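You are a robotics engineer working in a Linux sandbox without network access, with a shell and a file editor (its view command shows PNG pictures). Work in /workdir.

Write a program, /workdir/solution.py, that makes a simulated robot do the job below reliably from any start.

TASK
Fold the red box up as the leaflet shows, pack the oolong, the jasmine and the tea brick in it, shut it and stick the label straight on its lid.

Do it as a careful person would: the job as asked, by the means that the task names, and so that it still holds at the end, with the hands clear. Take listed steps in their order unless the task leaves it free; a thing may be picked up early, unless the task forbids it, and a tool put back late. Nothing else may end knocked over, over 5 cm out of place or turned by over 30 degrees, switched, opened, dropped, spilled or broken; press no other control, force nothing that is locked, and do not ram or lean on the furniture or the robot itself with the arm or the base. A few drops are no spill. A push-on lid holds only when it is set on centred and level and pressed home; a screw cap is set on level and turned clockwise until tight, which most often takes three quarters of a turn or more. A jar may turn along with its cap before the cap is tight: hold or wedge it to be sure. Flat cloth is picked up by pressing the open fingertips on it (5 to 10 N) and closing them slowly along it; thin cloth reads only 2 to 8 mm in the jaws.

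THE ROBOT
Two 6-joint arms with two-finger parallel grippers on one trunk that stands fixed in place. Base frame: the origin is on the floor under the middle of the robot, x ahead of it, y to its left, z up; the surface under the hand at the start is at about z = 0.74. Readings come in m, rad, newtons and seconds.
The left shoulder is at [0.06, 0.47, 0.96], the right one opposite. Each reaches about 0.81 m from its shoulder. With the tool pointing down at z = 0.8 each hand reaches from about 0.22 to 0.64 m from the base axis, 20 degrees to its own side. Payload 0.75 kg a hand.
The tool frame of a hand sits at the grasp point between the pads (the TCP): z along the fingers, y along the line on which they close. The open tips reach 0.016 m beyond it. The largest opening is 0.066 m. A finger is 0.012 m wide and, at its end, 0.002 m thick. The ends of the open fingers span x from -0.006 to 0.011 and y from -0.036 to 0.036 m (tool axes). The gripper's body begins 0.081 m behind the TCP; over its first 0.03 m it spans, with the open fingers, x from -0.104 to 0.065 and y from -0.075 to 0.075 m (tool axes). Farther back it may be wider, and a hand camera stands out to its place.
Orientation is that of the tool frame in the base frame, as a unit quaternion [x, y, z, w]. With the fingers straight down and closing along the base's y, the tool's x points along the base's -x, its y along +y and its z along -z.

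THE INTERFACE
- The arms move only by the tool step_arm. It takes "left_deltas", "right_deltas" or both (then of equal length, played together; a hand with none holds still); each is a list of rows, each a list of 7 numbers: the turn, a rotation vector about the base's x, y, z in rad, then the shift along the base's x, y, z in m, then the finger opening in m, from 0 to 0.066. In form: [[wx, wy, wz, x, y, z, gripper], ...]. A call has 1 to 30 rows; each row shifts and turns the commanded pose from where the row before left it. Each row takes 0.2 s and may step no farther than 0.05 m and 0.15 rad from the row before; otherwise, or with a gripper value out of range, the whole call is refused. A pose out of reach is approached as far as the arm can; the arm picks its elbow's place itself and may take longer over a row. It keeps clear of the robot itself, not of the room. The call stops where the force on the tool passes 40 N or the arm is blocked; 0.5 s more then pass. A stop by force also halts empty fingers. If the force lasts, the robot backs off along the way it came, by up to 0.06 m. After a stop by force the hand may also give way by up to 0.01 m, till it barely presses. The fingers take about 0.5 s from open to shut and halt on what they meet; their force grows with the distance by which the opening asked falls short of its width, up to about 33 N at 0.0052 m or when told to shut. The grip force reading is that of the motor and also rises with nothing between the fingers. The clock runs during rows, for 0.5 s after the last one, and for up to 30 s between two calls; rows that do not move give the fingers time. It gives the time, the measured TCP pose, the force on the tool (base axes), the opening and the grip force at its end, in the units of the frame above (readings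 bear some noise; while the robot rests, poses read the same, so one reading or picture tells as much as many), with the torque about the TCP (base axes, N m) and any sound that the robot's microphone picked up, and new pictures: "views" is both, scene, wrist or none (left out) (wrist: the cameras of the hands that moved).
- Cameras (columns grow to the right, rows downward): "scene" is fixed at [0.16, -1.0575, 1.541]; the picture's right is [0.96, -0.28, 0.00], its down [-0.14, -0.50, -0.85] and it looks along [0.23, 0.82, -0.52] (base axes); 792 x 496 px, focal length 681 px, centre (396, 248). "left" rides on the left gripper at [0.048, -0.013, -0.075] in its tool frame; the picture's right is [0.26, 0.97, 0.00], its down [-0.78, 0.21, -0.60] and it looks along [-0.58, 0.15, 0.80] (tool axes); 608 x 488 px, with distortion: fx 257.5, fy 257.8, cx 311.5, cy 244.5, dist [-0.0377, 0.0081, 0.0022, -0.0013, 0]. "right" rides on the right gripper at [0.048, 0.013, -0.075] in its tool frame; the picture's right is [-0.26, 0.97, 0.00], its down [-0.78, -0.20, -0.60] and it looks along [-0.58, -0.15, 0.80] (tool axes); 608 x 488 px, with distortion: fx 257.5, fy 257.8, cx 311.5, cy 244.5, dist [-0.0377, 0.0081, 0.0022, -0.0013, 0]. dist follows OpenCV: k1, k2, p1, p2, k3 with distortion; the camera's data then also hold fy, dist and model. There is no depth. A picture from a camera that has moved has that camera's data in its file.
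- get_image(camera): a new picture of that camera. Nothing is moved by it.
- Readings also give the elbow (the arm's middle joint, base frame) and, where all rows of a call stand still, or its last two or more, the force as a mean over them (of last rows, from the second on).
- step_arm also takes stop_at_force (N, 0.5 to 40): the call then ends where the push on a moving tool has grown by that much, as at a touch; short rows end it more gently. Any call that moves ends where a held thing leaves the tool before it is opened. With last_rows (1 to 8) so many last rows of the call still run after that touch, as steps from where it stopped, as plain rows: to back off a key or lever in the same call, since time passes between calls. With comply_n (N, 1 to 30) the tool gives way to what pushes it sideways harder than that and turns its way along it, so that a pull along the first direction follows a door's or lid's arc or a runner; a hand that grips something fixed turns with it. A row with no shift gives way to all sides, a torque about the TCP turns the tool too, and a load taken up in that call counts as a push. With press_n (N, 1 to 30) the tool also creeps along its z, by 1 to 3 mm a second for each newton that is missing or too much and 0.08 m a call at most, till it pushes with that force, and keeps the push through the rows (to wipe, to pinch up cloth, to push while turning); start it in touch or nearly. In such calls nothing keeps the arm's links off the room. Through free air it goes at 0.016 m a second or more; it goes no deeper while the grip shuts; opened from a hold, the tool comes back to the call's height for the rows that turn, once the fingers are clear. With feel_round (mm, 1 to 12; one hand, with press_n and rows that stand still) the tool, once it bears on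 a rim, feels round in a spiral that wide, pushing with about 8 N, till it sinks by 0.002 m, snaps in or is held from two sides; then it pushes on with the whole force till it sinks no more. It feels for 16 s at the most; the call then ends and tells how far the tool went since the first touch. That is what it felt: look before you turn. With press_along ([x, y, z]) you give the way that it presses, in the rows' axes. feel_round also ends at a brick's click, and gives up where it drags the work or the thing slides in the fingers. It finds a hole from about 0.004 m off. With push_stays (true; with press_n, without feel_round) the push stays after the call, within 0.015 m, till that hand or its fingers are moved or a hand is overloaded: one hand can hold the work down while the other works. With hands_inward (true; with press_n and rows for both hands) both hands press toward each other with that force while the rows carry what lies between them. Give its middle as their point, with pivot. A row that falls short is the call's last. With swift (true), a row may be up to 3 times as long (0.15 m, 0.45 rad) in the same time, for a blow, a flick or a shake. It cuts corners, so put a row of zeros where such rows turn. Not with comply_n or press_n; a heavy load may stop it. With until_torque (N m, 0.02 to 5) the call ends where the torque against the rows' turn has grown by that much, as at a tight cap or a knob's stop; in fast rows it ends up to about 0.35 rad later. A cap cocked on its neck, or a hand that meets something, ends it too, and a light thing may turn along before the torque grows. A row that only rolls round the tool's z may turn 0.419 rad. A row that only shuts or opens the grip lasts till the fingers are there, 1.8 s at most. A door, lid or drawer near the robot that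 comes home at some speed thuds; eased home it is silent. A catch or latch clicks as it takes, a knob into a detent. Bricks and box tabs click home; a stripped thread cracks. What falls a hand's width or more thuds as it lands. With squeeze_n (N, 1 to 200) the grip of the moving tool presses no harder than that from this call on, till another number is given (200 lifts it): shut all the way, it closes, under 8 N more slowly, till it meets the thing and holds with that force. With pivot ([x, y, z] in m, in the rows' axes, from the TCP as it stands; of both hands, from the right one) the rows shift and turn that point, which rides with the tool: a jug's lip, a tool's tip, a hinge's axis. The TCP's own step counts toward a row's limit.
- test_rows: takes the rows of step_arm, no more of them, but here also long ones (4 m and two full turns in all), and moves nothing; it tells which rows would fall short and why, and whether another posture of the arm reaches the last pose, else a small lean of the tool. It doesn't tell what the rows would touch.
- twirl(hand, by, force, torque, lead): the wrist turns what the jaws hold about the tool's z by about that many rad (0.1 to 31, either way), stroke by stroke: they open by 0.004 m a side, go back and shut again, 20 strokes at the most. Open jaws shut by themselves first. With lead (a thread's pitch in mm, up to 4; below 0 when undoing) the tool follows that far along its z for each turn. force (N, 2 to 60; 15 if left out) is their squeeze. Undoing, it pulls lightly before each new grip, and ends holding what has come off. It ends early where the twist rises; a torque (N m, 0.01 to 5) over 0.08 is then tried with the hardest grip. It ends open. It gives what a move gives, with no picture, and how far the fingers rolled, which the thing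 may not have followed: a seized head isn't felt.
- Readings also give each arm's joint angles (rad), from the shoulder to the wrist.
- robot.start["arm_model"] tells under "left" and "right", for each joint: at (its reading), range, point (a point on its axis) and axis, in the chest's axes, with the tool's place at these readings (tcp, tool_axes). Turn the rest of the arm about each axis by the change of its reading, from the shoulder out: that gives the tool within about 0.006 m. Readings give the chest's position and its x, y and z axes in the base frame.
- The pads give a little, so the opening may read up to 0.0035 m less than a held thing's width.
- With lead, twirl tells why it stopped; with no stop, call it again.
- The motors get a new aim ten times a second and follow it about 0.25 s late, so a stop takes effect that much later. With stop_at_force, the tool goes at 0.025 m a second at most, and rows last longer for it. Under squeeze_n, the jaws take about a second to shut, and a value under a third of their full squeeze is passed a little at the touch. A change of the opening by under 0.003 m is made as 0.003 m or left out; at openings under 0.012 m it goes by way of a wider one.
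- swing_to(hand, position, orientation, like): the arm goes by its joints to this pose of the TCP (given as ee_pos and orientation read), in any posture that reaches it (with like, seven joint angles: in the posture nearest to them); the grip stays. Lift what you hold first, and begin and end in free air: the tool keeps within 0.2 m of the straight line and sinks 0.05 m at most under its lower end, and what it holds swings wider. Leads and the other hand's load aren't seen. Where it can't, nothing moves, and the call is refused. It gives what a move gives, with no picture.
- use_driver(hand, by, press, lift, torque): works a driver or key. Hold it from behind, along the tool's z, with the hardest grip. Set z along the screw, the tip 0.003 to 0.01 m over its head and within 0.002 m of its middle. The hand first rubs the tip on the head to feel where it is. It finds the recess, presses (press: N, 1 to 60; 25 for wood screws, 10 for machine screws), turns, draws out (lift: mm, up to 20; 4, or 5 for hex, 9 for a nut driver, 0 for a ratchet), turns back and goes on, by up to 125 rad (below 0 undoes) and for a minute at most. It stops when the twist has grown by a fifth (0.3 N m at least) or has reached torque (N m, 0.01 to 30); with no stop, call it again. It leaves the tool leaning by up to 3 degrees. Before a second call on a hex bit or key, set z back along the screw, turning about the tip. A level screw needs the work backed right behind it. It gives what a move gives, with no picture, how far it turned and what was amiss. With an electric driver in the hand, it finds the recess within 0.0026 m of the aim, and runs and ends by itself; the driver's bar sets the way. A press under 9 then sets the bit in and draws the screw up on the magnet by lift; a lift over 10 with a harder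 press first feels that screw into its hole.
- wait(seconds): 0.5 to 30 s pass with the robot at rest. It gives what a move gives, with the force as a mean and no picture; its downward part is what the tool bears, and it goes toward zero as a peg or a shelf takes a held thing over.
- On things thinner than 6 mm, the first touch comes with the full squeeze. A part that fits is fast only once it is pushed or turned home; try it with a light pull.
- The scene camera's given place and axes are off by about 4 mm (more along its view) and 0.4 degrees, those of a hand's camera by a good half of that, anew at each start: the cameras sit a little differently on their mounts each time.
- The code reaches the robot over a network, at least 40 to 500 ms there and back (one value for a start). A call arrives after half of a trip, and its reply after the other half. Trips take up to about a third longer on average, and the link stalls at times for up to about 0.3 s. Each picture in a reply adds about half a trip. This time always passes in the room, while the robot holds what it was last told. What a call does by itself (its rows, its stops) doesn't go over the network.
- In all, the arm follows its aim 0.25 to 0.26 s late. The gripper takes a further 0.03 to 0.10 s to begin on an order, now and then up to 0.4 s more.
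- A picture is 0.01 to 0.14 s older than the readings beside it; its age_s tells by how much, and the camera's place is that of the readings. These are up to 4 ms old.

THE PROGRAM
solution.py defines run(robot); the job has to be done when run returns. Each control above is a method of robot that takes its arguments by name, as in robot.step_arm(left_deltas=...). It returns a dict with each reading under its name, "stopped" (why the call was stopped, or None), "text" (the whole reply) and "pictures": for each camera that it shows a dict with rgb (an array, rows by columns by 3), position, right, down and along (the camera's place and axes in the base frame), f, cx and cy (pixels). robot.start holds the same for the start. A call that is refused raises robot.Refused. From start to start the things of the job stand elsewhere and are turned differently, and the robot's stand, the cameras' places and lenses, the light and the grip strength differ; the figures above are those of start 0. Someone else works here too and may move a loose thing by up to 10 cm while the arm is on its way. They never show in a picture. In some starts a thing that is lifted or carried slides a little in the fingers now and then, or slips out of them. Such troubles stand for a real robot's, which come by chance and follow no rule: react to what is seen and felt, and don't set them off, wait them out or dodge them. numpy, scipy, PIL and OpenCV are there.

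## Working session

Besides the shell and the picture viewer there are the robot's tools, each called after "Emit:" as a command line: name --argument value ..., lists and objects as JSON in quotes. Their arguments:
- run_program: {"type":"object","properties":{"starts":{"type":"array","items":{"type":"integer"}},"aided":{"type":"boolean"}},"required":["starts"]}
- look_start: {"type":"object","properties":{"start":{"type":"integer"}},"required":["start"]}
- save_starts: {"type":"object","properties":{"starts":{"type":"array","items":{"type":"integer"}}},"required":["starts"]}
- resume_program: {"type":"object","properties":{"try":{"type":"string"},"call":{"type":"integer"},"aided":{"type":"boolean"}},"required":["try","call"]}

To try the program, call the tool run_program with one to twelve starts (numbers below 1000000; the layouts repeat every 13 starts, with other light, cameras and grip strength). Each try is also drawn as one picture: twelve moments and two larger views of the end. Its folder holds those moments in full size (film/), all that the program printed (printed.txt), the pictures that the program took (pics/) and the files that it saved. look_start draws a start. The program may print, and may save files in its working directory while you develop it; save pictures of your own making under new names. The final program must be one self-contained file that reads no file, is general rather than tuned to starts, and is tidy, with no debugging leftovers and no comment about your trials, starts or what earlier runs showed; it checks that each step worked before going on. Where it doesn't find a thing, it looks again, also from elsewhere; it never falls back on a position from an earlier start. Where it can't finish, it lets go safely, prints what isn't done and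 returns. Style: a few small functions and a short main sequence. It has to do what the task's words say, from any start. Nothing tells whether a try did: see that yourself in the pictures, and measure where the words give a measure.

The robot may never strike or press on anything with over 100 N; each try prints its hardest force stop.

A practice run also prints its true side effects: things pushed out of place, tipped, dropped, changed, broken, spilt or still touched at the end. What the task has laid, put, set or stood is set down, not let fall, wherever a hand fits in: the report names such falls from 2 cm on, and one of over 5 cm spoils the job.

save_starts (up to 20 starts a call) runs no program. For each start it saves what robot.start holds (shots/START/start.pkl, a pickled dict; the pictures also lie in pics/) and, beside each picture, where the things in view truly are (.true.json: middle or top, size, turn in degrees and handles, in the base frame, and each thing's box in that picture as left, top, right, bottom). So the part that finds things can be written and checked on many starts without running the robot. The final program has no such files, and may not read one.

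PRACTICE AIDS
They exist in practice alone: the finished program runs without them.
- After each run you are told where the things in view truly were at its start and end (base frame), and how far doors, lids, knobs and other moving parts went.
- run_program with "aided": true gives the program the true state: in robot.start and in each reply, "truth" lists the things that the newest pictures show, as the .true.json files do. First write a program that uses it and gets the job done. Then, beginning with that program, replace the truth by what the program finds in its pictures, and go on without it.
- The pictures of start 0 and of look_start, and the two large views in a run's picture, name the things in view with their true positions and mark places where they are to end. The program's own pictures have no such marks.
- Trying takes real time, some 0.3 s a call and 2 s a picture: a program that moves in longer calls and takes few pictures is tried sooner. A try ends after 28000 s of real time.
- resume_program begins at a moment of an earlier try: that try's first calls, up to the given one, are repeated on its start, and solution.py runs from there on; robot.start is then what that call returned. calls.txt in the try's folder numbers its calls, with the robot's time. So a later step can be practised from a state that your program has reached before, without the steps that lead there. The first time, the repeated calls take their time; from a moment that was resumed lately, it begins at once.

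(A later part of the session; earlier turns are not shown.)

```bash
cd /workdir && ls && wc -l core.py vis.py room.py find.py geo.py scan.py shift.py carry.py job.py dev.py && cat mk.sh && cat core.py
```

```text
an1.py
an2.py
an3.py
an4.py
an5.py
an6.py
an7.py
base.py
cal.pkl
carry.py
chk.py
core.py
dev.py
e.py
ed.py
feas.py
find.py
geo.py
job.py
kin.py
lg.sh
mk.sh
mont.py
off.py
old
pics
pr.sh
rect.py
room.py
runs
scan.py
shift.py
shots
sm.sh
solution.py
start0
sv
sv.sh
t.py
t2.py
t_find.py
t_pack.py
t_plan.py
t_see.py
v
vis.py
  260 core.py
  133 vis.py
   95 room.py
   78 find.py
  100 geo.py
   92 scan.py
   75 shift.py
  124 carry.py
  308 job.py
  142 dev.py
 1407 total
# mk.sh [extra.py|-] [checkpoint.pkl]
cat core.py vis.py room.py find.py geo.py scan.py shift.py carry.py job.py dev.py > solution.py
python3 -c "
import sys,pickle,zlib,base64
f=sys.argv[1] if len(sys.argv)>1 else None
print('RESUME='+(repr(base64.b64encode(open(f,'rb').read())) if f else 'None'))
if f: print('resume at call',pickle.loads(zlib.decompress(open(f,'rb').read()))['n'],file=sys.stderr)" $2 >> solution.py
[ -f "$1" ] && cat $1 >> solution.py
python3 -c "import ast;ast.parse(open('solution.py').read())"
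import re
import numpy as np, time, pickle, cv2
from scipy.spatial import KDTree
from scipy.spatial.transform import Rotation as Rot
from scipy.sparse.csgraph import dijkstra
np.set_printoptions(precision=1,suppress=True,linewidth=200)
TABLE=0.74
OPEN=0.066
UP=np.array([0,0,1.])
def rx(a): c,s=np.cos(a),np.sin(a); return np.array([[1,0,0],[0,c,-s],[0,s,c]])
def ry(a): c,s=np.cos(a),np.sin(a); return np.array([[c,0,s],[0,1,0],[-s,0,c]])
def rz(a): c,s=np.cos(a),np.sin(a); return np.array([[c,-s,0],[s,c,0],[0,0,1]])
def expm(w): return cv2.Rodrigues(np.asarray(w,float))[0]
def logm(R): return Rot.from_matrix(R).as_rotvec()
def wrap(a): return (a+np.pi)%(2*np.pi)-np.pi
def unit(v): v=np.asarray(v,float); return v/np.linalg.norm(v)
def frame(z,x):
    z=unit(z); x=np.array(x,float); x=unit(x-z*(x@z))
    return np.c_[x,np.cross(z,x),z]
def framey(z,y):
    z=unit(z); y=np.array(y,float); y=unit(y-z*(y@z))
    return np.c_[np.cross(y,z),y,z]
class Failed(Exception): pass
def cs(deg): return np.cos(np.radians(deg)),np.sin(np.radians(deg))
# ---------------------------------------------------------------- arms
L1,L2,L3,BEND=np.hypot(0.06,0.3),0.3,0.1997,np.arctan2(0.06,0.3)
TOOL=np.array([[0,0,1.],[0,1,0],[-1,0,0]])
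TIP=np.array([0.0035,0,0.016])
LO=np.array([-3.03,-1.8,0.3,-3.03,-1.8,-3.03]); HI=np.array([3.03,1.19,3.08,3.03,2.17,3.03])
def fk(side,q):
    R=rz(-side*q[0])@ry(q[1]); p=np.array([0.06,0.47*side,0.96])+R@np.array([0.06,0,0.3])
    R=R@ry(q[2]-np.pi/2); p=p+R[:,0]*L2
    R=R@rx(-side*q[3])@ry(q[4])@rx(-side*q[5]); p=p+R[:,0]*L3
    return p,R@TOOL
def ik(side,p,R,near):
    w=p-R[:,2]*L3-np.array([0.06,0.47*side,0.96])
    r=np.hypot(w[0],w[1]); c=(r*r+w[2]**2-L1*L1-L2*L2)/(2*L1*L2)
    if c>1: return None
    e=np.arccos(c)
    q0=-side*np.arctan2(w[1],w[0]); q1=np.arctan2(r,w[2])-np.arctan2(L2*np.sin(e),L1+L2*c)-BEND; q2=e+BEND
    M=(rz(-side*q0)@ry(q1+q2-np.pi/2)).T@R@TOOL.T
    b=np.arccos(np.clip(M[0,0],-1,1)); a=-side*np.arctan2(M[1,0],-M[2,0]); g=-side*np.arctan2(M[0,1],M[0,2])
    sols=[q for q in (np.array([q0,q1,q2,a,b,g]),np.array([q0,q1,q2,wrap(a+np.pi),-b,wrap(g+np.pi)])) if (q>LO).all() and (q<HI).all()]
    return min(sols,key=lambda q:np.abs(q-near).sum()) if sols else None
def levers(side,q):
    """How the fingertips move with each joint, 6 by 3."""
    def tip(q): p,R=fk(side,q); return p+R@TIP
    p=tip(q)
    return np.array([(tip(q+d*1e-4)-p)/1e-4 for d in np.eye(6)])
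def _slab(*rows): return np.array([(x,y,z) for z,x0,x1,y0,y1 in rows for x in (x0,x1) for y in (y0,y1)])/1000
FINGER=[_slab((17,-2,9.5,-1,4),(-9,-11,14.5,1,15)),_slab((-9,-11,14.5,1,15),(-45,-20,21,3,34),(-66,-20,21,3,36))]
SAG=np.array([0,0.035,0.04,0.06,0.012,0])
STIFF=np.array([43,265,227,10.4,37.1,10.4])
class Arm:
    def __init__(s,rig,name,side):
        s.rig,s.name,s.side=rig,name,side
        s.block=slice(0,15) if side>0 else slice(15,30)
        s.read(rig.robot.start)
        s.cmd=fk(side,s.q+SAG*levers(side,s.q)[:,2])
        s.dead=np.array([3,17,6.5,4,4,4])*1e-3; s.bias=np.zeros(6); s.way=np.zeros(6)
        s.aim=s.q.copy(); s.lead=s.q.copy(); s.grip=OPEN; s.push=np.zeros(3); s.load=0.; s.adrift=False
    def read(s,r):
        s.q=np.delete(r[s.name+'_joint angles'],2); s.width=r[s.name+'_gripper_width']; s.force=np.array(r[s.name+'_wrist_force']); s.torque=np.array(r.get(s.name+'_ft_torque',[0,0,0]))
    def tool(s,q,x=None):
        c=(s.rig.x if x is None else x)[s.block]; p,R=fk(s.side,q+c[:6])
        return p+c[6:9],R
    def tip(s,q=None):
        p,R=s.tool(s.q if q is None else q)
        return p+R@TIP,R
    def solve(s,p,R,near=None):
        c=s.rig.x[s.block]; q=ik(s.side,p-R@TIP-c[6:9],R,s.aim if near is None else near)
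        return None if q is None else q-c[:6]
    def plan(s,poses,step,turn,joint):
        """Joint aims and openings, one a row, through the given fingertip poses."""
        out=[]; q=s.aim; g0=s.grip; F0=s.push
        for pose in poses:
            p,R=pose[:2]; g=pose[2] if len(pose)>2 and pose[2] is not None else g0; F=np.array(pose[3],float) if len(pose)>3 else np.zeros(3); p0,R0=s.tip(q); w=logm(R@R0.T)
            end=s.solve(p,R,pose[4] if len(pose)>4 else q)
            if end is None: raise Failed(f'the {s.name} hand cannot reach {np.round(p*1000)}')
            if joint:
                n=int(np.ceil(max(np.abs(end-q)[:3].sum()*0.5/step,np.abs(end-q)[3:].max()/0.15,1)))
                fine=[s.tip(q+(end-q)*f) for f in np.linspace(0,1,n+1)]
                n=int(np.ceil(n*max(1,max(np.linalg.norm(logm(a[1]@b[1].T)) for a,b in zip(fine,fine[1:]))/turn)))
                qs=[q+(end-q)*(k+1)/n for k in range(n)]
            else:
                n=int(np.ceil(max(np.linalg.norm(p-p0)/step,np.linalg.norm(w)/turn,np.linalg.norm(F-F0)/3,1e-3))); qs=[]
                for k in range(n):
                    f=(k+1)/n; q=s.solve(p0+(p-p0)*f,expm(w*f)@R0,q)
                    if q is None: raise Failed(f'the {s.name} hand cannot get to {np.round(p*1000)}')
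                    qs.append(q)
            out+=[(a,g0+(g-g0)*(k+1)/n,F0+(F-F0)*(k+1)/n) for k,a in enumerate(qs)]; q=qs[-1]; g0=g; F0=F
        return out
    def follow(s,q,poses):
        """The joint angles along the poses from q on, or None where the wrist cannot follow them."""
        qs=[q]
        for a,b in zip(poses,poses[1:]):
            w=logm(b[1]@a[1].T); n=int(max(np.linalg.norm(w)/.12,np.linalg.norm(b[0]-a[0])/.025))+1
            for f in np.arange(1,n+1)/n:
                qs.append(s.solve(a[0]+f*(b[0]-a[0]),expm(f*w)@a[1],qs[-1]))
                if qs[-1] is None or np.abs(qs[-1]-qs[-2]).max()>1: return None
        qs=np.array(qs)
        return qs if (qs>LO).all() and (qs<HI).all() else None
    def postures(s,poses):
        q=s.solve(*poses[0][:2])
        return [] if q is None else [qs for qs in (s.follow(q,poses),s.follow(flipped(q),poses)) if qs is not None]
    def posture(s,poses):
        """Joint angles for the first pose from which the wrist can follow the rest without turning over."""
        options=s.postures(poses)
        if not options: raise Failed(f'the {s.name} hand cannot make the move from {np.round(poses[0][0]*1000)}')
        return min(options,key=lambda qs:np.abs(qs[0]-s.aim).sum()+3*(qs[0,4]<0)+20*max(0,np.abs(qs[:,[3,5]]).max()-2.75))[0]
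    def swing(s,q):
        """By the joints to q, which also gives the arm a known command again."""
        J=levers(s.side,q); s.way=np.sign(q-s.q); p,R=fk(s.side,q+SAG*J[:,2]+s.bias+s.dead*s.way)
        try: r=s.rig.robot.swing_to(hand=s.name,position=p.tolist(),orientation=Rot.from_matrix(R).as_quat().tolist(),like=np.insert(q,2,0).tolist())
        except s.rig.robot.Refused as refusal: raise Failed(refusal)
        s.read(r); s.cmd,s.aim,s.lead,s.push,s.adrift=(p,R),q.copy(),q.copy(),np.zeros(3),False
        if r['stopped']: s.resync(); raise Failed(f'the {s.name} hand met something on its way')
    def row(s,q,g,F):
        """One row of step_arm, led by the joints' friction and sag."""
        J=levers(s.side,q); lead=q+J@F/STIFF
        s.way=np.clip(s.way+(lead-s.lead)/0.0015,-1,1); s.aim,s.lead,s.grip,s.push=q,lead,g,F
        p,R=fk(s.side,lead+SAG*J[:,2]+s.bias+s.dead*s.way)
        w,d=logm(R@s.cmd[1].T),p-s.cmd[0]
        w*=min(1,0.149/max(np.linalg.norm(w),1e-9)); d*=min(1,0.049/max(np.linalg.norm(d),1e-9))
        s.cmd=(s.cmd[0]+d,expm(w)@s.cmd[1])
        return [*w,*d,float(np.clip(g,0,OPEN))]
    def resync(s):
        s.cmd=fk(s.side,s.q+SAG*levers(s.side,s.q)[:,2]); s.aim=s.q.copy(); s.lead=s.q.copy(); s.push=np.zeros(3); s.way[:]=0; s.adrift=True
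    def learn(s):
        if s.adrift: return
        e=s.aim-s.q
        if np.abs(e[[3,5]]).max()>0.025 and abs(s.q[4])<0.45: e[[3,5]]=0
        e=np.clip(e,-0.015,0.015)*(np.abs(s.way)>0.99)
        s.bias+=0.6*e; s.dead=np.clip(s.dead+0.2*e*s.way,0.001,0.025)
    def at(s,u,v,w): return s.rig.at(-s.side*u,v,w)
    def dir(s,u,v,w): return s.rig.box()[0]@unit([-s.side*u,v,w])
    def pose(s,point,back,camera,grip=None,push=(0,0,0)):
        return s.at(*point),frame(-s.dir(*back),s.dir(*camera)),grip,s.dir(*push)*np.linalg.norm(push) if any(push) else np.zeros(3)
    def error(s): return s.tip()[0]-s.tip(s.aim)[0]
class Rig:
    def __init__(s,robot):
        s.robot=robot; s.reply=robot.start
        arm=[0.02,0.01,0.012,0.045,0.025,0.04]+[0.004]*3+[0.0025]*3+[0.003]*3
        s.x=np.zeros(39); s.P=np.diag(np.array(arm*2+[0.006]*3+[0.006]*3+[0.02,0.02,0.1])**2)
        s.left,s.right=Arm(s,'left',1),Arm(s,'right',-1); s.arms=(s.left,s.right)
        s.ang={}; s.fixed={}; s.things={}; s.goal=None; s.locked=[]; s.clicked=s.filled=False
    def other(s,a): return s.left if a is s.right else s.right
    def call(s,rows,**options):
        """One step_arm call; returns why it was stopped, if it was."""
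        reply=s.robot.step_arm(views='none',**{a.name+'_deltas':r for a,r in rows.items()},**options)
        s.clicked|='click' in reply['text']
        for a in s.arms: a.read(reply)
        short='out of reach' in reply['text'] and any(np.linalg.norm(a.error())>.02 for a in rows)
        why='a hand falls short of its aim' if short else reply['stopped']
        for a in s.arms:
            if why and (a in rows or 'force' in why): a.resync()
            if abs(a.q[3]-a.aim[3])>2.4: a.aim,a.lead=flipped(a.aim),flipped(a.lead)
        return why
    def move(s,paths,step=0.025,turn=0.11,joint=False,free=True,hold=0,**options):
        """Take the fingertips through poses (point, axes, opening, push); free says that they touch nothing."""
        plans={a:a.plan(p if isinstance(p,list) else [p],step,turn,joint) for a,p in paths.items()}
        done,n=0,max(map(len,plans.values()))+hold
        while done<n:
            end=min(n,done+30)
            why=s.call({a:[a.row(*p[min(i,len(p)-1)]) for i in range(done,end)] for a,p in plans.items()},**options)
            if why and ('left the tool' not in why or any(a.load for a in plans)): raise Failed(why)
            done=done+max(1,int(re.search(r'row (\d+)',why)[1])) if why else end
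        if free:
            for a in plans: a.learn()
        else: s.loosen(.001,.007)
    def dwell(s,seconds):
        """Keep still, so that a fold that is held takes its set."""
        s.robot.wait(seconds=seconds)
    def settle(s,a,tol=0.0012,tries=3):
        for _ in range(tries):
            if np.linalg.norm(a.error())<tol: break
            e=a.aim-a.q; a.way=np.where(np.abs(e)>0.0015,np.sign(e),a.way*0.5)
            s.call({a:[a.row(a.aim,a.grip,a.push)]}); a.learn()
    # ------------------------------------------------------------ seeing
    def box(s,x=None):
        b=(s.x if x is None else x)[36:]
        return rz(b[2]),np.array([b[0],b[1],TABLE+CARD/2])
    def at(s,u,v,w=0.):
        R,t=s.box()
        return t+R@np.array([u,v,w])/1000-UP*CARD/2
    def local(s,p):
        R,t=s.box()
        return (p-t+UP*CARD/2)@R*1000
    def camera(s,view,x):
        if view.arm is None: return view.p0+x[30:33],expm(x[33:36])@view.R0
        a=view.arm; c=x[a.block]; p0,R0=fk(a.side,view.q); p,R=a.tool(view.q,x)
        return p+R@((view.p0-p0)@R0+c[9:12]),R@expm(c[12:15])@R0.T@view.R0
    def look(s,arm=None,pic=None):
        name=arm.name if arm else 'scene'
        if pic is None:
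            pic=s.robot.get_image(camera=name)['pictures'][name]
        v=View(pic); v.arm=arm; v.q=arm.q.copy() if arm else None; v.p0,v.R0=v.p,v.R
        v.p,v.R=s.camera(v,s.x)
        if arm:
            p,R=arm.tool(v.q)
            for k in (1,-1):
                for part in FINGER: v.hidden|=v.hull(p+((part+[0,arm.width/2,0])*[1,k,1])@R.T)
        v.classify(v.hull([s.at(*corner) for corner in CUBE*(78,44,22)+(0,0,28)])*s.filled); shade(v)
        return v
    def match(s,views,box,ang):
        """How much of the red in the views a box in this place and fold accounts for."""
        poses=panel_poses(ang); R,t=s.box(np.r_[s.x[:36],box])
        return np.mean([(v.kind*cover(v,v.R.T@R,(t-v.p)@v.R,poses)).sum()/max((v.kind>0).sum(),200) for v in views])
    def search(s,views,box,free,reach):
        names=list(free); x=np.r_[box,[s.ang.get(n,0.) for n in names]]; x0=x.copy(); spread=np.array([free[n] for n in names],float)
        def score(x): return s.match(views,x[:3],{**s.ang,**dict(zip(names,x[3:]))})-0.002*np.sum(((x-x0)[3:]/spread)**2)
        step=np.r_[reach,reach,reach/0.12,spread]; best=score(x)
        while step[0]>0.0008:
            start=x
            for d in np.diag(step):
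                for y in (x+d,x-d):
                    c=score(y)
                    if c>best: x,best=y,c; break
            if x is start: step/=2
            elif (c:=score(2*x-start))>best: x,best=2*x-start,c
        return best,x[:3],dict(zip(names,x[3:]))
    def jacobian(s,fun):
        y=fun(s.x)
        return y,np.stack([(fun(s.x+d*1e-5)-y)/1e-5 for d in np.eye(len(s.x))],1)
    def update(s,H,S,dy,C):
        K=s.P@H.T@np.linalg.inv(S); s.x=s.x+K@dy; s.P=s.P-K@(S-C)@K.T
    def loosen(s,shift,turn):
        s.P[36:,36:]+=np.diag([shift,shift,turn])**2
    def track(s,view,free={},commit=True):
        view.p,view.R=s.camera(view,s.x); Rb,tb=s.box()
        A0,o0=view.R.T@Rb,(tb-view.p)@view.R
        def rel(x):
            (p,R),(Rb,tb)=s.camera(view,x),s.box(x); D=R.T@Rb@A0.T
            return np.r_[logm(D),(tb-p)@R-D@o0]
        _,H=s.jacobian(rel)
        S=H@s.P@H.T+np.diag([0.005]*3+[0.0008]*3 if view.arm else [0.0003]*3+[0.0003]*3)**2
        f=fit_box(view,A0,o0,S,s.ang,free)
        if f and commit and f['n']>=15:
            s.update(H,S,f['x'][:6],f['cov'][:6,:6]); s.ang=f['ang']; view.p,view.R=s.camera(view,s.x)
        return f
    def fit_fingers(s,view):
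        a=view.arm; f=np.linspace(.15,.85,8)[:,None]; P=[]; side=[]
        for k in (1,-1):
            A,B=np.array([8.4,32.4*k,16]),np.array([-1,32.4*k,16]); O=A+[0,2.9*k,0]
            for p,q in ((O+[5.1,10.7*k,-25],O),(A,B),(B,B+[-9.2,2.6*k,-25])): P.append(p+f*(q-p)); side.append(k)
        P=np.array(P)/1000
        def pixels(x):
            p,R=a.tool(view.q,x); c,Rc=s.camera(view,x)
            return view.pix((p+P@R.T-c)@Rc)
        px=pixels(s.x); t=px[:,-1]-px[:,0]; t*=(np.array(side)/np.linalg.norm(t,axis=1))[:,None]
        N=np.repeat(np.c_[-t[:,1],t[:,0]],len(f),0); px=px.reshape(-1,2)
        y,H=s.jacobian(lambda x:(pixels(x).reshape(-1,2)*N).sum(1)); S0=H@s.P@H.T; r=np.zeros(len(y))
        for reach in (22,12,6,3):
            d=np.arange(-reach,reach+.1,.5); L=px[:,None]+N[:,None]*(r[:,None]+d)[...,None]
            b0,b1=sample(view.bright,L-N[:,None]),sample(view.bright,L+N[:,None]); sc=(b1-b0)*(b0<90)
            z=r+d[sc.argmax(1)]
            for c in (reach,reach/2,reach/4):
                noise=np.diag(np.where(sc.max(1)>12,1.+(c/3)**2,1e6)*(1+((z-r)/c)**2)**2); r=S0@np.linalg.solve(S0+noise,z)
        K=s.P@H.T@np.linalg.inv(S0+noise); s.x=s.x+K@z; s.P=s.P-K@H@s.P
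        return int((np.abs(z-r)<1).sum())
```

```bash
cd /workdir && cat job.py
```

```text
# ---------------------------------------------------------------- folding
def own(a,name): return name+a.name[0].upper()
def mark(g,tag,*arms): pass
def attempt(g,action):
    """Do something; if it goes wrong, let go with both hands."""
    try: action()
    except Failed:
        for a in g.arms: back_off(g,a)
def insist(g,what,action,done,tries=3):
    """Try an action until done says that it has worked."""
    for _ in range(tries):
        attempt(g,action)
        if done(): return
    raise Failed(what)
def pinch(g,a,pose):
    g.move({a:pose},free=False,hold=2,squeeze_n=200)
    if not .001<a.width<.0045: raise Failed('the card is not between the fingers')
def lever_up(g,arms,name,edge,skew,span=56,angle=42):
    """Pin the card with one finger and roll the panel up by its edge with the other."""
    heel=np.array(edge)-(span,0); roll={a:-3.5 for a in arms}; wide=span+4; tight=(span-8)/1000
    def pose(turn,width,**k): return {a:crease_pose(a,heel,(1,0,0),(0,-1,0),skew,roll[a]+turn,width,**k) for a in arms}
    def path(way,**k): g.move({a:[w[a] for w in way] for a in arms},free=False,**k)
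    if misplaced(g,.02,7): place_blank(g)
    for a in arms: travel(g,a,pose(0,wide,lift=60)[a],[pose(k,wide)[a] for k in (0,angle)])
    see(g,*arms)
    g.move(pose(0,wide,lift=22),step=.015); see(g,*arms)
    g.move(pose(0,wide,lift=8),step=.004)
    for a in arms: g.settle(a)
    g.move(pose(0,wide,lift=1,push=11),free=False)
    for _ in range(9):
        outer=[a for a in arms if a.torque@np.cross(UP,a.dir(1,0,0))<.25]
        if not outer: break
        for a in outer: roll[a]+=.6
        g.move(pose(0,wide,lift=1,push=11),free=False)
    path([pose(k,span,lift=1,push=11,grip=tight) for k in (0,0,0,0,0,.5,1,2,4)],squeeze_n=6)
    path([pose(angle,span-3,lift=1,push=11,grip=tight)],turn=.06,squeeze_n=7,hold=3); g.dwell(6); mark(g,'levered',*arms)
    path([pose(angle*.6,span-2,lift=1,push=8,grip=tight)],turn=.1)
    path([pose(angle*.6,wide,lift=k) for k in (2,6,30)],step=.012,squeeze_n=200)
    g.move(pose(0,wide,lift=60),step=.02,turn=.14)
    g.ang.update({own(a,name):15 for a in arms})
CREASES={'inner':((201,-25),14),'fear':((138.5,-68),12),'bear':((138.5,72),22)}
def crease(g,arms,name):
    """Bend a flat panel so that it stands off the table far enough for a finger."""
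    def flat(): return [a for a in arms if g.ang.get(own(a,name),0)<(12 if name=='inner' else 16)]
    def done(): stand_back(g,**{own(a,name):10 for a in arms}); return not flat()
    if flat(): insist(g,'a flap does not come up off the table',lambda:lever_up(g,flat(),name,*CREASES[name]),done,4)
def crease_flaps(g):
    crease(g,g.arms,'inner'); crease(g,[g.left],'fear'); crease(g,[g.left],'bear')
def hold(g,a,u,v,lean):
    travel(g,a,hold_pose(a,u,v,lean,90),[hold_pose(a,u,v,lean)]); see(g,a)
    g.move({a:hold_pose(a,u,v,lean,8)},step=.015); g.move({a:hold_pose(a,u,v,lean,0,11)},free=False)
def let_go(g,a):
    p,R=a.tip(a.aim); g.move({a:[(p+UP*.002,R),(p+UP*.09,R)]},free=False,step=.02); rest(g,a)
def wall_names(a,v): return ('back',own(a,'bear')) if v>0 else ('front',own(a,'fear'))
def lift_wall(g,v):
    """Take a long wall by its ear and bend it part of the way up."""
    a,b=g.arms; name,ear=wall_names(a,v); top=64 if v>0 else 54
    crease(g,[a],ear[:-1])
    if misplaced(g,.025,8): place_blank(g)
    hold(g,b,-5,10*v,(-25,20,0))
    def beside(out,up): return shifted(low_pose(a,v,0,.044),a.dir(1,0,0)*out+UP*up)
    travel(g,a,beside(.035,.04),[low_pose(a,v,w,0) for w in (0,30,top)]); see(g,a,**{ear:4})
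    g.move({a:beside(.028,.012)},step=.012); see(g,a,**{ear:4})
    g.move({a:beside(.026,.002)},step=.008); g.settle(a); g.move({a:beside(.002,.001)},free=False,step=.008); pinch(g,a,low_pose(a,v,0,0))
    g.move({a:[low_pose(a,v,w,0) for w in np.linspace(0,top,5)]},free=False,turn=.08); g.dwell(6); mark(g,'lifted',b)
    g.move({a:low_pose(a,v,top*.62,0)},free=False,turn=.08)
    g.move({a:low_pose(a,v,top*.62,.04)},free=False,hold=1); g.move({a:low_pose(a,v,top*.62,.04,55)},step=.015)
    g.ang[name]=top*.5; g.ang[ear]=24; let_go(g,b)
def turn_wall(g,v):
    """Take the half raised wall by its ear and bend it far over, so that it springs back to upright."""
    a,b=g.arms; name,ear=wall_names(a,v); first=np.clip(g.ang[name]+22,50,90); way=[w for w,_ in OVER if w>first+8]
    if misplaced(g,.04,15): place_blank(g)
    hold(g,b,*((-5,10,(-25,20,0)) if v>0 else (0,-5,(-40,19,128))))
    travel(g,a,high_pose(a,v,first+6,.056,55),[high_pose(a,v,w,0) for w in way]); see(g,a,**{name:4,ear:4})
    g.move({a:high_pose(a,v,first,.056,20)},step=.012); see(g,a,**{name:4,ear:4})
    g.move({a:high_pose(a,v,first,.056)},step=.008); pinch(g,a,high_pose(a,v,first+6,0))
    g.ang[name]=first+6; let_go(g,b)
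    g.move({a:[high_pose(a,v,w,0,push=4) for w in way]},free=False,turn=.09); g.dwell(25); mark(g,'over',b)
    g.move({a:[high_pose(a,v,w,0) for w,_ in OVER[:1:-1]]},free=False,turn=.12)
    g.move({a:high_pose(a,v,90,.05)},free=False,hold=1); g.move({a:high_pose(a,v,90,.05,60)},step=.015)
    g.ang[name]=80; g.ang[ear]=0
def raise_walls(g):
    for action,v,least in ((lift_wall,-1,16),(lift_wall,1,16),(turn_wall,1,68),(turn_wall,-1,68)):
        name,ear=wall_names(g.left,v)
        def done():
            wall=stand_back(g,**{name:10,ear:6})[0]
            if wall<8: g.ang[ear]=min(g.ang[ear],15)
            return wall>least
        if g.ang.get(name,0)<=least: insist(g,f'the {name} wall does not come up',lambda:action(g,v),done)
    g.goal=work_place(g,.062)
def sweep(g,a,poses,limit=6):
    """Push along the poses with as much force as it takes to keep up with them."""
    force=0
    for p,R,grip,n in poses:
        g.move({a:(p,R,grip,n*force)},free=False,step=.012)
        J=levers(a.side,a.q)@n
        force=float(np.clip(force-a.error()@n/(J@(J/STIFF)),0,limit))
def push_round(g,a,poses,name,**free):
    """Push a flap far round with closed fingertips, so that it springs back to a right angle."""
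    first=poses(-31)[0]; arc=poses(0,25,50,75,95,115,132,146,146)
    travel(g,a,backed(first,.055),[first,*arc])
    if free: see(g,a,**free)
    g.move({a:first[:3]},step=.012); sweep(g,a,arc); g.dwell(8); mark(g,name,a)
    g.ang[name]=82 if np.linalg.norm(a.error())<.022 else 45
    way=[p[:3] for p in poses(130,110,90,70,55)]
    g.move({a:way+[backed(way[-1],.06)]},free=False,step=.012)
def loose(g,*walls): return {} if g.locked else dict.fromkeys(walls,5)
def hold_rim(g,a):
    """Take the front wall between the pads, set it upright and by it draw the box to the work place."""
    travel(g,a,rim_pose(a,g.ang['front'],.04,55),[rim_pose(a,90,0)]); see(g,a,**loose(g,'front')); wall=g.ang['front']
    g.move({a:rim_pose(a,wall,.04)},step=.012); g.settle(a); pinch(g,a,rim_pose(a,wall,0))
    g.x[36:]=g.goal; g.ang['front']=90; g.loosen(.004,.03)
    g.move({a:rim_pose(a,90,0,2)},free=False,step=.01,turn=.05); g.settle(a); g.move({a:rim_pose(a,90,0,0,5)},free=False); mark(g,'rim')
def release_rim(g,a):
    g.move({a:[rim_pose(a,90,0),rim_pose(a,86,.036),rim_pose(a,86,.036)]},free=False); g.move({a:rim_pose(a,86,.036,55)},step=.015)
def centre_box(g):
    """Bring the open box back to the middle of both hands' reach if it has strayed."""
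    def draw(): hold_rim(g,g.left); release_rim(g,g.left)
    def done(): stand_back(g,**loose(g,'front','back')); return not misplaced(g,.012,4)
    if misplaced(g,.012,4): insist(g,'the box does not slide back',draw,done)
def fold_ear_pair(g,a):
    b=g.other(a); hold_rim(g,b)
    for v in (1,-1):
        wall,ear=wall_names(a,v)
        if g.ang.get(ear,0)<68: push_round(g,a,lambda *angles:ear_poses(a,v,angles,EAR_LEAN[v]),ear,**{ear:5,wall:3})
    release_rim(g,b)
def fold_ears(g):
    for a in g.arms:
        free={own(a,'bear'):12,own(a,'fear'):12,'back':6,'front':6}
        insist(g,'an ear does not fold in',lambda:fold_ear_pair(g,a),lambda:min(stand_back(g,**free)[:2])>=68)
def hold_lid(g,a):
    """Take the lid by its edge, set it upright and press the box on the table."""
    travel(g,a,lid_pose(a,g.ang['back'],.05,75),[lid_pose(a,90,0)]); see(g,a,**loose(g,'back')); wall=g.ang['back']+g.ang.get('lid',0)*.4
    g.move({a:lid_pose(a,wall,.05)},step=.015); g.settle(a); pinch(g,a,lid_pose(a,wall,0))
    g.move({a:[lid_pose(a,wall,0,push=2),lid_pose(a,90,0,push=4)]},free=False,step=.008); g.ang.update(back=90,lid=0); g.loosen(.003,.02)
def release_lid(g,a):
    g.move({a:[lid_pose(a,90,0),lid_pose(a,90,.05),lid_pose(a,90,.05)]},free=False); g.move({a:lid_pose(a,90,.05,80)},step=.015)
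def side_names(a): return [own(a,n) for n in ('outer','top','inner')]
def raise_side(g,a):
    """Catch the creased inner wall and by it bend the outer wall up."""
    names=side_names(a); catch=[side_pose(a,u,z,6,w,1) for u,z,w in CATCH]; up=[side_grip(a,*k) for k in RAISE]
    travel(g,a,raised(catch[0],.05),catch+up); see(g,a,**{names[2]:4})
    g.move({a:raised(catch[0],.006)},step=.012); g.settle(a)
    g.move({a:catch},step=.005,free=False); pinch(g,a,up[0])
    g.move({a:up[1:]},free=False,step=.01); g.dwell(6); mark(g,'raised',a)
    back=side_grip(a,58,3,24); g.move({a:[side_grip(a,72,4,18),back]},free=False,step=.012)
    g.move({a:opened(back,.05)},free=False,hold=1); g.move({a:raised(opened(back,.05),.045)})
    g.ang.update(zip(names,(50,3,25)))
def fork_side(g,a):
    """Push the side wall upright with one finger and roll its top over with the other."""
    see(g,a,**dict(zip(side_names(a),(4,4,6)))); way=[fork_pose(a,*k) for k in FORK]
    travel(g,a,raised(backed(way[0],.008),.02),way); g.move({a:way[0]}); g.settle(a)
    g.move({a:way[1:]},free=False,step=.008)
    g.move({a:[fork_pose(a,94,28,push=(-1,0,-2)),fork_pose(a,94,23,push=(-1,0,-3))]},free=False,step=.004); mark(g,'fork',a)
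    g.ang.update(zip(side_names(a),(90,25,85)))
def latch_side(g,a):
    """The other hand eases the inner wall upright; then the ridge is pressed down, which sinks the tab into its slot."""
    b=g.other(a); presses=[fork_pose(a,94,20,push=(-1,0,-down)) for down in (3,6,9,12,15)]
    eased=fork_pose(a,94,g.local(a.tip()[0])[2]-13,push=(-1,0,0)); away=[fork_pose(a,96,34),fork_pose(a,102,38),fork_pose(a,150,55)]
    way=[poke_pose(b,*k) for k in POKE]; travel(g,b,raised(way[0],.03),way); see(g,b)
    way=[poke_pose(b,*k) for k in POKE]; unloaded=b.width; u=POKE[-1][0]; g.clicked=False
    g.move({b:way[:3]},free=False,step=.007); g.move({a:eased},free=False,step=.003); g.move({b:way[3:]},free=False,step=.005); mark(g,'bent',b)
    for reach in (82,85,88,91):
        while u<reach and b.width>unloaded-.0018:
            u+=3; g.move({b:poke_pose(b,u,17+(u-66)/5,2)},free=False,step=.002); mark(g,'poke',b)
        for press in presses:
            home=g.clicked; g.move({a:press},free=False,step=.003,hold=1); mark(g,'down',b)
            if home: break
        if g.clicked or reach>90: break
        g.move({a:eased},free=False,step=.003); mark(g,'eased',b)
    g.move({b:poke_pose(b,58,21)},free=False,step=.006); mark(g,'back',b)
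    if g.clicked: g.move({a:presses[-1]},free=False,step=.003,hold=2); mark(g,'home',b)
    g.move({a:[presses[0],*away]},free=False,step=.01); g.move({b:poke_pose(b,45,100)},free=False,step=.015)
    g.ang.update(zip(side_names(a),(75,70,75)))
LATCHED=(89.5,93,86)
def side_latched(g,a):
    """Look down on a side wall and see which fits it best: latched, rolled but loose, or only raised."""
    names=side_names(a); free=dict(zip(names,(8,14,14))); stand_back(g,**free,**loose(g,'front','back'))
    travel(g,a,a.pose((105,-60,130),*att(-90,2,0),OPEN)); views=[g.look(b) for b in g.arms]; rest(g,a)
    def score(angles): g.ang.update(zip(names,angles)); return g.search(views,g.x[36:],free,.008)[0]
    g.ang.update(zip(names,max((LATCHED,(52,48,55),(48,3,25)),key=score))); fit(g,views,**free)
    return g.ang[names[0]]>80
def fold_side(g,a):
    b=g.other(a); centre_box(g); hold_lid(g,b)
    if g.ang.get(own(a,'outer'),0)<30: raise_side(g,a)
    fork_side(g,a); release_lid(g,b); latch_side(g,a)
def fold_sides(g):
    for a in g.arms[::-1]:
        if a.name in g.locked: continue
        insist(g,f'the {a.name} wall does not latch',lambda:fold_side(g,a),lambda:side_latched(g,a),4)
        g.ang.update(zip(side_names(a),LATCHED),front=90,back=90); g.locked.append(a.name)
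    centre_box(g)
# ---------------------------------------------------------------- shutting
def fold_flap(g,a,name):
    panel,point,leans=('tuck',(25,236),TUCK_LEAN) if name=='tuck' else ('wingR',(117,166),WING_LEAN)
    if g.ang.get(name,0)<60: push_round(g,a,lambda *angles:flap_poses(a,panel,point,angles,leans),name)
def push_flaps(g):
    L,R=g.arms
    hold_lid(g,R); fold_flap(g,L,'wingL'); fold_flap(g,L,'tuck')
    if g.ang.get('wingR',0)>=60 or g.ang['tuck']<60: return release_lid(g,R)
    travel(g,L,tuck_grip(L,80,.05,55),[tuck_grip(L,80,0)]); see(g,L,tuck=8); tuck=g.ang['tuck']
    g.move({L:tuck_grip(L,tuck,.05)},step=.012); pinch(g,L,tuck_grip(L,tuck,0)); release_lid(g,R)
    fold_flap(g,R,'wingR'); rest(g,R)
    g.move({L:[tuck_grip(L,tuck,.05)]*2},free=False); g.move({L:tuck_grip(L,tuck,.05,60)})
def flaps_in(g): return min(g.ang.get(name,0) for name in ('tuck','wingL','wingR'))>=60
def fold_flaps(g):
    def done(): stand_back(g,tuck=12,lid=6); return flaps_in(g)
    if not flaps_in(g): insist(g,'a flap of the lid does not fold in',lambda:push_flaps(g),done,4)
def crease_lid(g):
    """Pinch both wings flat, so that they stay in, and by them fold the lid most of the way down and back."""
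    fold_flaps(g); lid=g.ang.get('lid',0)
    def both(*k,**kw): return {a:corner_pose(a,*k,**kw) for a in g.arms}
    def pinched(lid,push=0.): return {a:(p[0],p[1],0.,p[3]) for a,p in both(lid,11.5,26,push=push).items()}
    for a in g.arms: travel(g,a,corner_pose(a,lid,45,away=50),[corner_pose(a,k,10,22) for k in (0,35,70)])
    g.move(both(lid,45),step=.012)
    for a in g.arms: g.settle(a)
    g.move(both(lid,19,29),free=False,step=.005)
    g.move(pinched(lid),free=False,hold=6,squeeze_n=8.5); mark(g,'pinched')
    missed={own(a,'wing'):40 for a in g.arms if a.width<.003}; g.ang.update(missed)
    if missed: raise Failed('a wing is not between the fingers')
    g.move(pinched(lid,2.5),free=False); g.move(pinched(25,2.5),free=False,step=.008)
    g.move({a:[pinched(k)[a] for k in (48,72)] for a in g.arms},free=False,step=.008); mark(g,'72',g.left)
    g.move({a:[pinched(k)[a] for k in (50,31)] for a in g.arms},free=False,step=.008)
    g.move({a:[corner_pose(a,31,22,28),corner_pose(a,30,44,38),corner_pose(a,28,48,38,away=60)] for a in g.arms},free=False,step=.01,squeeze_n=200)
    g.ang.update(lid=30,wingL=94,wingR=94)
def tuck_in(g):
    """With the other hand behind the box, bend the tuck flap in, lead it behind the front wall and press the lid down."""
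    L,R=g.arms; lid=g.ang['lid']
    def go(*way,**k): g.move({L:[edge_pose(L,*w) for w in way]},free=False,step=.005,**k)
    travel(g,R,raised(stop_pose(R,12),.04),[stop_pose(R)]); g.move({R:[stop_pose(R,10),stop_pose(R)]},step=.01); g.settle(R)
    travel(g,L,edge_pose(L,lid,40,50,45),[edge_pose(L,*k) for k in ((lid,120,30),(63,120,31),(75,107,55),(90,20,62))])
    g.move({L:edge_pose(L,lid,40,50)},step=.012); g.settle(L)
    go((lid+3,122,30),hold=1); go((max(lid+4,56),122,30),(63,120,31)); mark(g,'entry',R)
    go((69,115,44),(75,107,55),hold=1); mark(g,'in',R); go((76,70,60),(77,40,62),(90,20,62))
    go((91,20,62,0,12),hold=2); mark(g,'pressed',R); go((90,20,62))
    g.move({L:edge_pose(L,90,20,62,away=60),R:[stop_pose(R,10),raised(stop_pose(R,12),.05)]},free=False)
    g.ang.update(lid=80,tuck=90,wingL=90,wingR=90)
def shut_lid(g):
    insist(g,'the lid does not bend',lambda:crease_lid(g),lambda:stand_back(g,lid=12,tuck=6)[0]>18)
    insist(g,'the lid does not stay shut',lambda:tuck_in(g),lambda:stand_back(g,lid=20)[0]>76,2)
    g.ang['lid']=90
# ---------------------------------------------------------------- labelling
LABEL_PLACE=np.array([22.,0.,0.])
def label_error(g,view,z,pitch):
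    """How far the label lies from its place on the lid, in mm and degrees; None if it is not there."""
    g.loosen(.003,.02); g.track(view); plan=plan_grid(LABEL_PLACE[:2],(65,50),1); R,t=g.box()
    points=np.dstack([plan,z-plan[...,1]*np.tan(np.radians(pitch))])@R.T/1000+t
    white=cv2.morphologyEx((sample(view.shades['pale'],view.project(points))>.6).astype(np.uint8),cv2.MORPH_OPEN,np.ones((2,2)))
    outline=max(cv2.findContours(white,cv2.RETR_EXTERNAL,cv2.CHAIN_APPROX_NONE)[0],key=cv2.contourArea,default=None)
    if outline is None or cv2.contourArea(cv2.convexHull(outline))<1900: return None
    corners=cv2.boxPoints(cv2.minAreaRect(outline))[:,::-1]; du,dv=max(np.diff(corners,axis=0),key=np.linalg.norm)
    return np.r_[corners.mean(0)-(65.5,50.5),np.degrees(wrap(2*np.arctan2(dv,du))/2)]
def take_label(g,a):
    """Pinch the label's free edge, peel it off the feeder and bring it over the lid."""
    travel(g,a,finger_pose(a,g.things['label'][:2]+unit(homeward(a,g.things['label']))[:2]*.03,.22))
    if look_again(g,'label',[g.look(a)],.04) is None: seek(g,a,'label')
    place=g.things['label']; lid=np.r_[g.at(*LABEL_PLACE)[:2],g.x[38]]
    def poses(pitch): return [label_pose(place,.076,pitch,.03,.04),label_pose(place,.076,pitch,.03),label_pose(place,.08,pitch,0,.012),label_pose(place,.095,pitch,0,.05),label_pose(lid,.11,32,0)]
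    way=poses(max((16,24,32),key=lambda pitch:min(merit(a,poses(pitch),np.zeros((0,3)),.03),14)-pitch/10))
    travel(g,a,way[0],way[1:]); g.move({a:way[1]},step=.008); g.settle(a)
    g.move({a:opened(way[1],0)},free=False,hold=3,squeeze_n=200); mark(g,'label shut',a)
    g.move({a:way[2]},free=False,step=.003); g.move({a:way[3]},free=False,step=.008)
    del g.fixed['label']; g.move({a:way[4]},step=.03)
def aim_label(g,a):
    """Hold the label square over its place, as the other hand's camera sees it; returns the hand's aim."""
    b=g.other(a); aim=LABEL_PLACE.copy(); travel(g,b,press_pose(b,10,10,130,grip=OPEN))
    for _ in range(4):
        place=np.r_[g.at(*aim[:2])[:2],g.x[38]+np.radians(aim[2])]
        g.move({a:label_pose(place,.087,32,0)},step=.01); g.settle(a); mark(g,'label over',b)
        error=label_error(g,g.look(b),g.local(a.tip()[0])[2]-13,33)
        if error is None or np.abs(error).max()<1.5: break
        aim-=error
    return None if error is None else place
def lay_label(g,a,place):
    """Lay the label down and let go of it while the other hand pins it."""
    b=g.other(a); g.move({a:label_pose(place,.064,32,0)},step=.003,free=False); mark(g,'label laid',b)
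    g.move({b:press_pose(b,-18,12,64)},step=.012); g.move({b:press_pose(b,-18,12,54,6)},step=.004,free=False)
    g.move({a:label_pose(place,.067,32,.008)},free=False,hold=3)
    out=shifted(label_pose(place,.066,32,.008),a.dir(0,-1,0)*.014)
    g.move({a:out},step=.002,free=False); g.move({a:raised(out,.06)},step=.008,free=False); rest(g,a); mark(g,'label free',a)
    g.move({b:press_pose(b,-18,12,55)},free=False); g.move({b:press_pose(b,-18,12,64)},free=False)
def dab_label(g,a):
    """Press the label on, from its middle outward."""
    for du,v in ((0,0),(0,-17),(28,-17),(28,0),(28,16),(0,16),(-28,16),(-28,0),(-28,-17)):
        u=-LABEL_PLACE[0]-du
        g.move({a:[press_pose(a,u,v,64),press_pose(a,u,v,55)]},free=False,step=.008)
        g.move({a:press_pose(a,u,v,54,6)},free=False,hold=1); g.move({a:[press_pose(a,u,v,55),press_pose(a,u,v,64)]},free=False)
    g.move({a:press_pose(a,10,10,130,grip=OPEN)},free=False)
def stick_label(g):
    b,a=g.arms
    for _ in range(3):
        take_label(g,a); place=aim_label(g,a)
        if place is not None: break
        rest(g,a,b)
    else: raise Failed('the label does not come off the feeder')
    lay_label(g,a,place); dab_label(g,b); error=label_error(g,g.look(b),51.5,0); lid=stand_back(g,lid=8)[0]
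    if error is None or np.abs(error).max()>9: raise Failed('the label is not straight in its place')
    if lid<80: raise Failed('the lid has come open')
STEPS=(('finding the things',survey),('placing the blank',place_blank),('creasing the flaps',crease_flaps),('raising the long walls',raise_walls),
       ('folding the ears in',fold_ears),('rolling the side walls in',fold_sides),('packing the tea',pack_tea),('folding the flaps of the lid',fold_flaps),
       ('shutting the lid',shut_lid),('sticking the label on',stick_label))
def persist(g,step):
    """Do a step; if it fails, let go, look at the box afresh and take it up once more."""
    try: step(g)
    except Failed:
        for a in g.arms: back_off(g,a)
        if g.goal is not None: stand_back(g)
        step(g)
```

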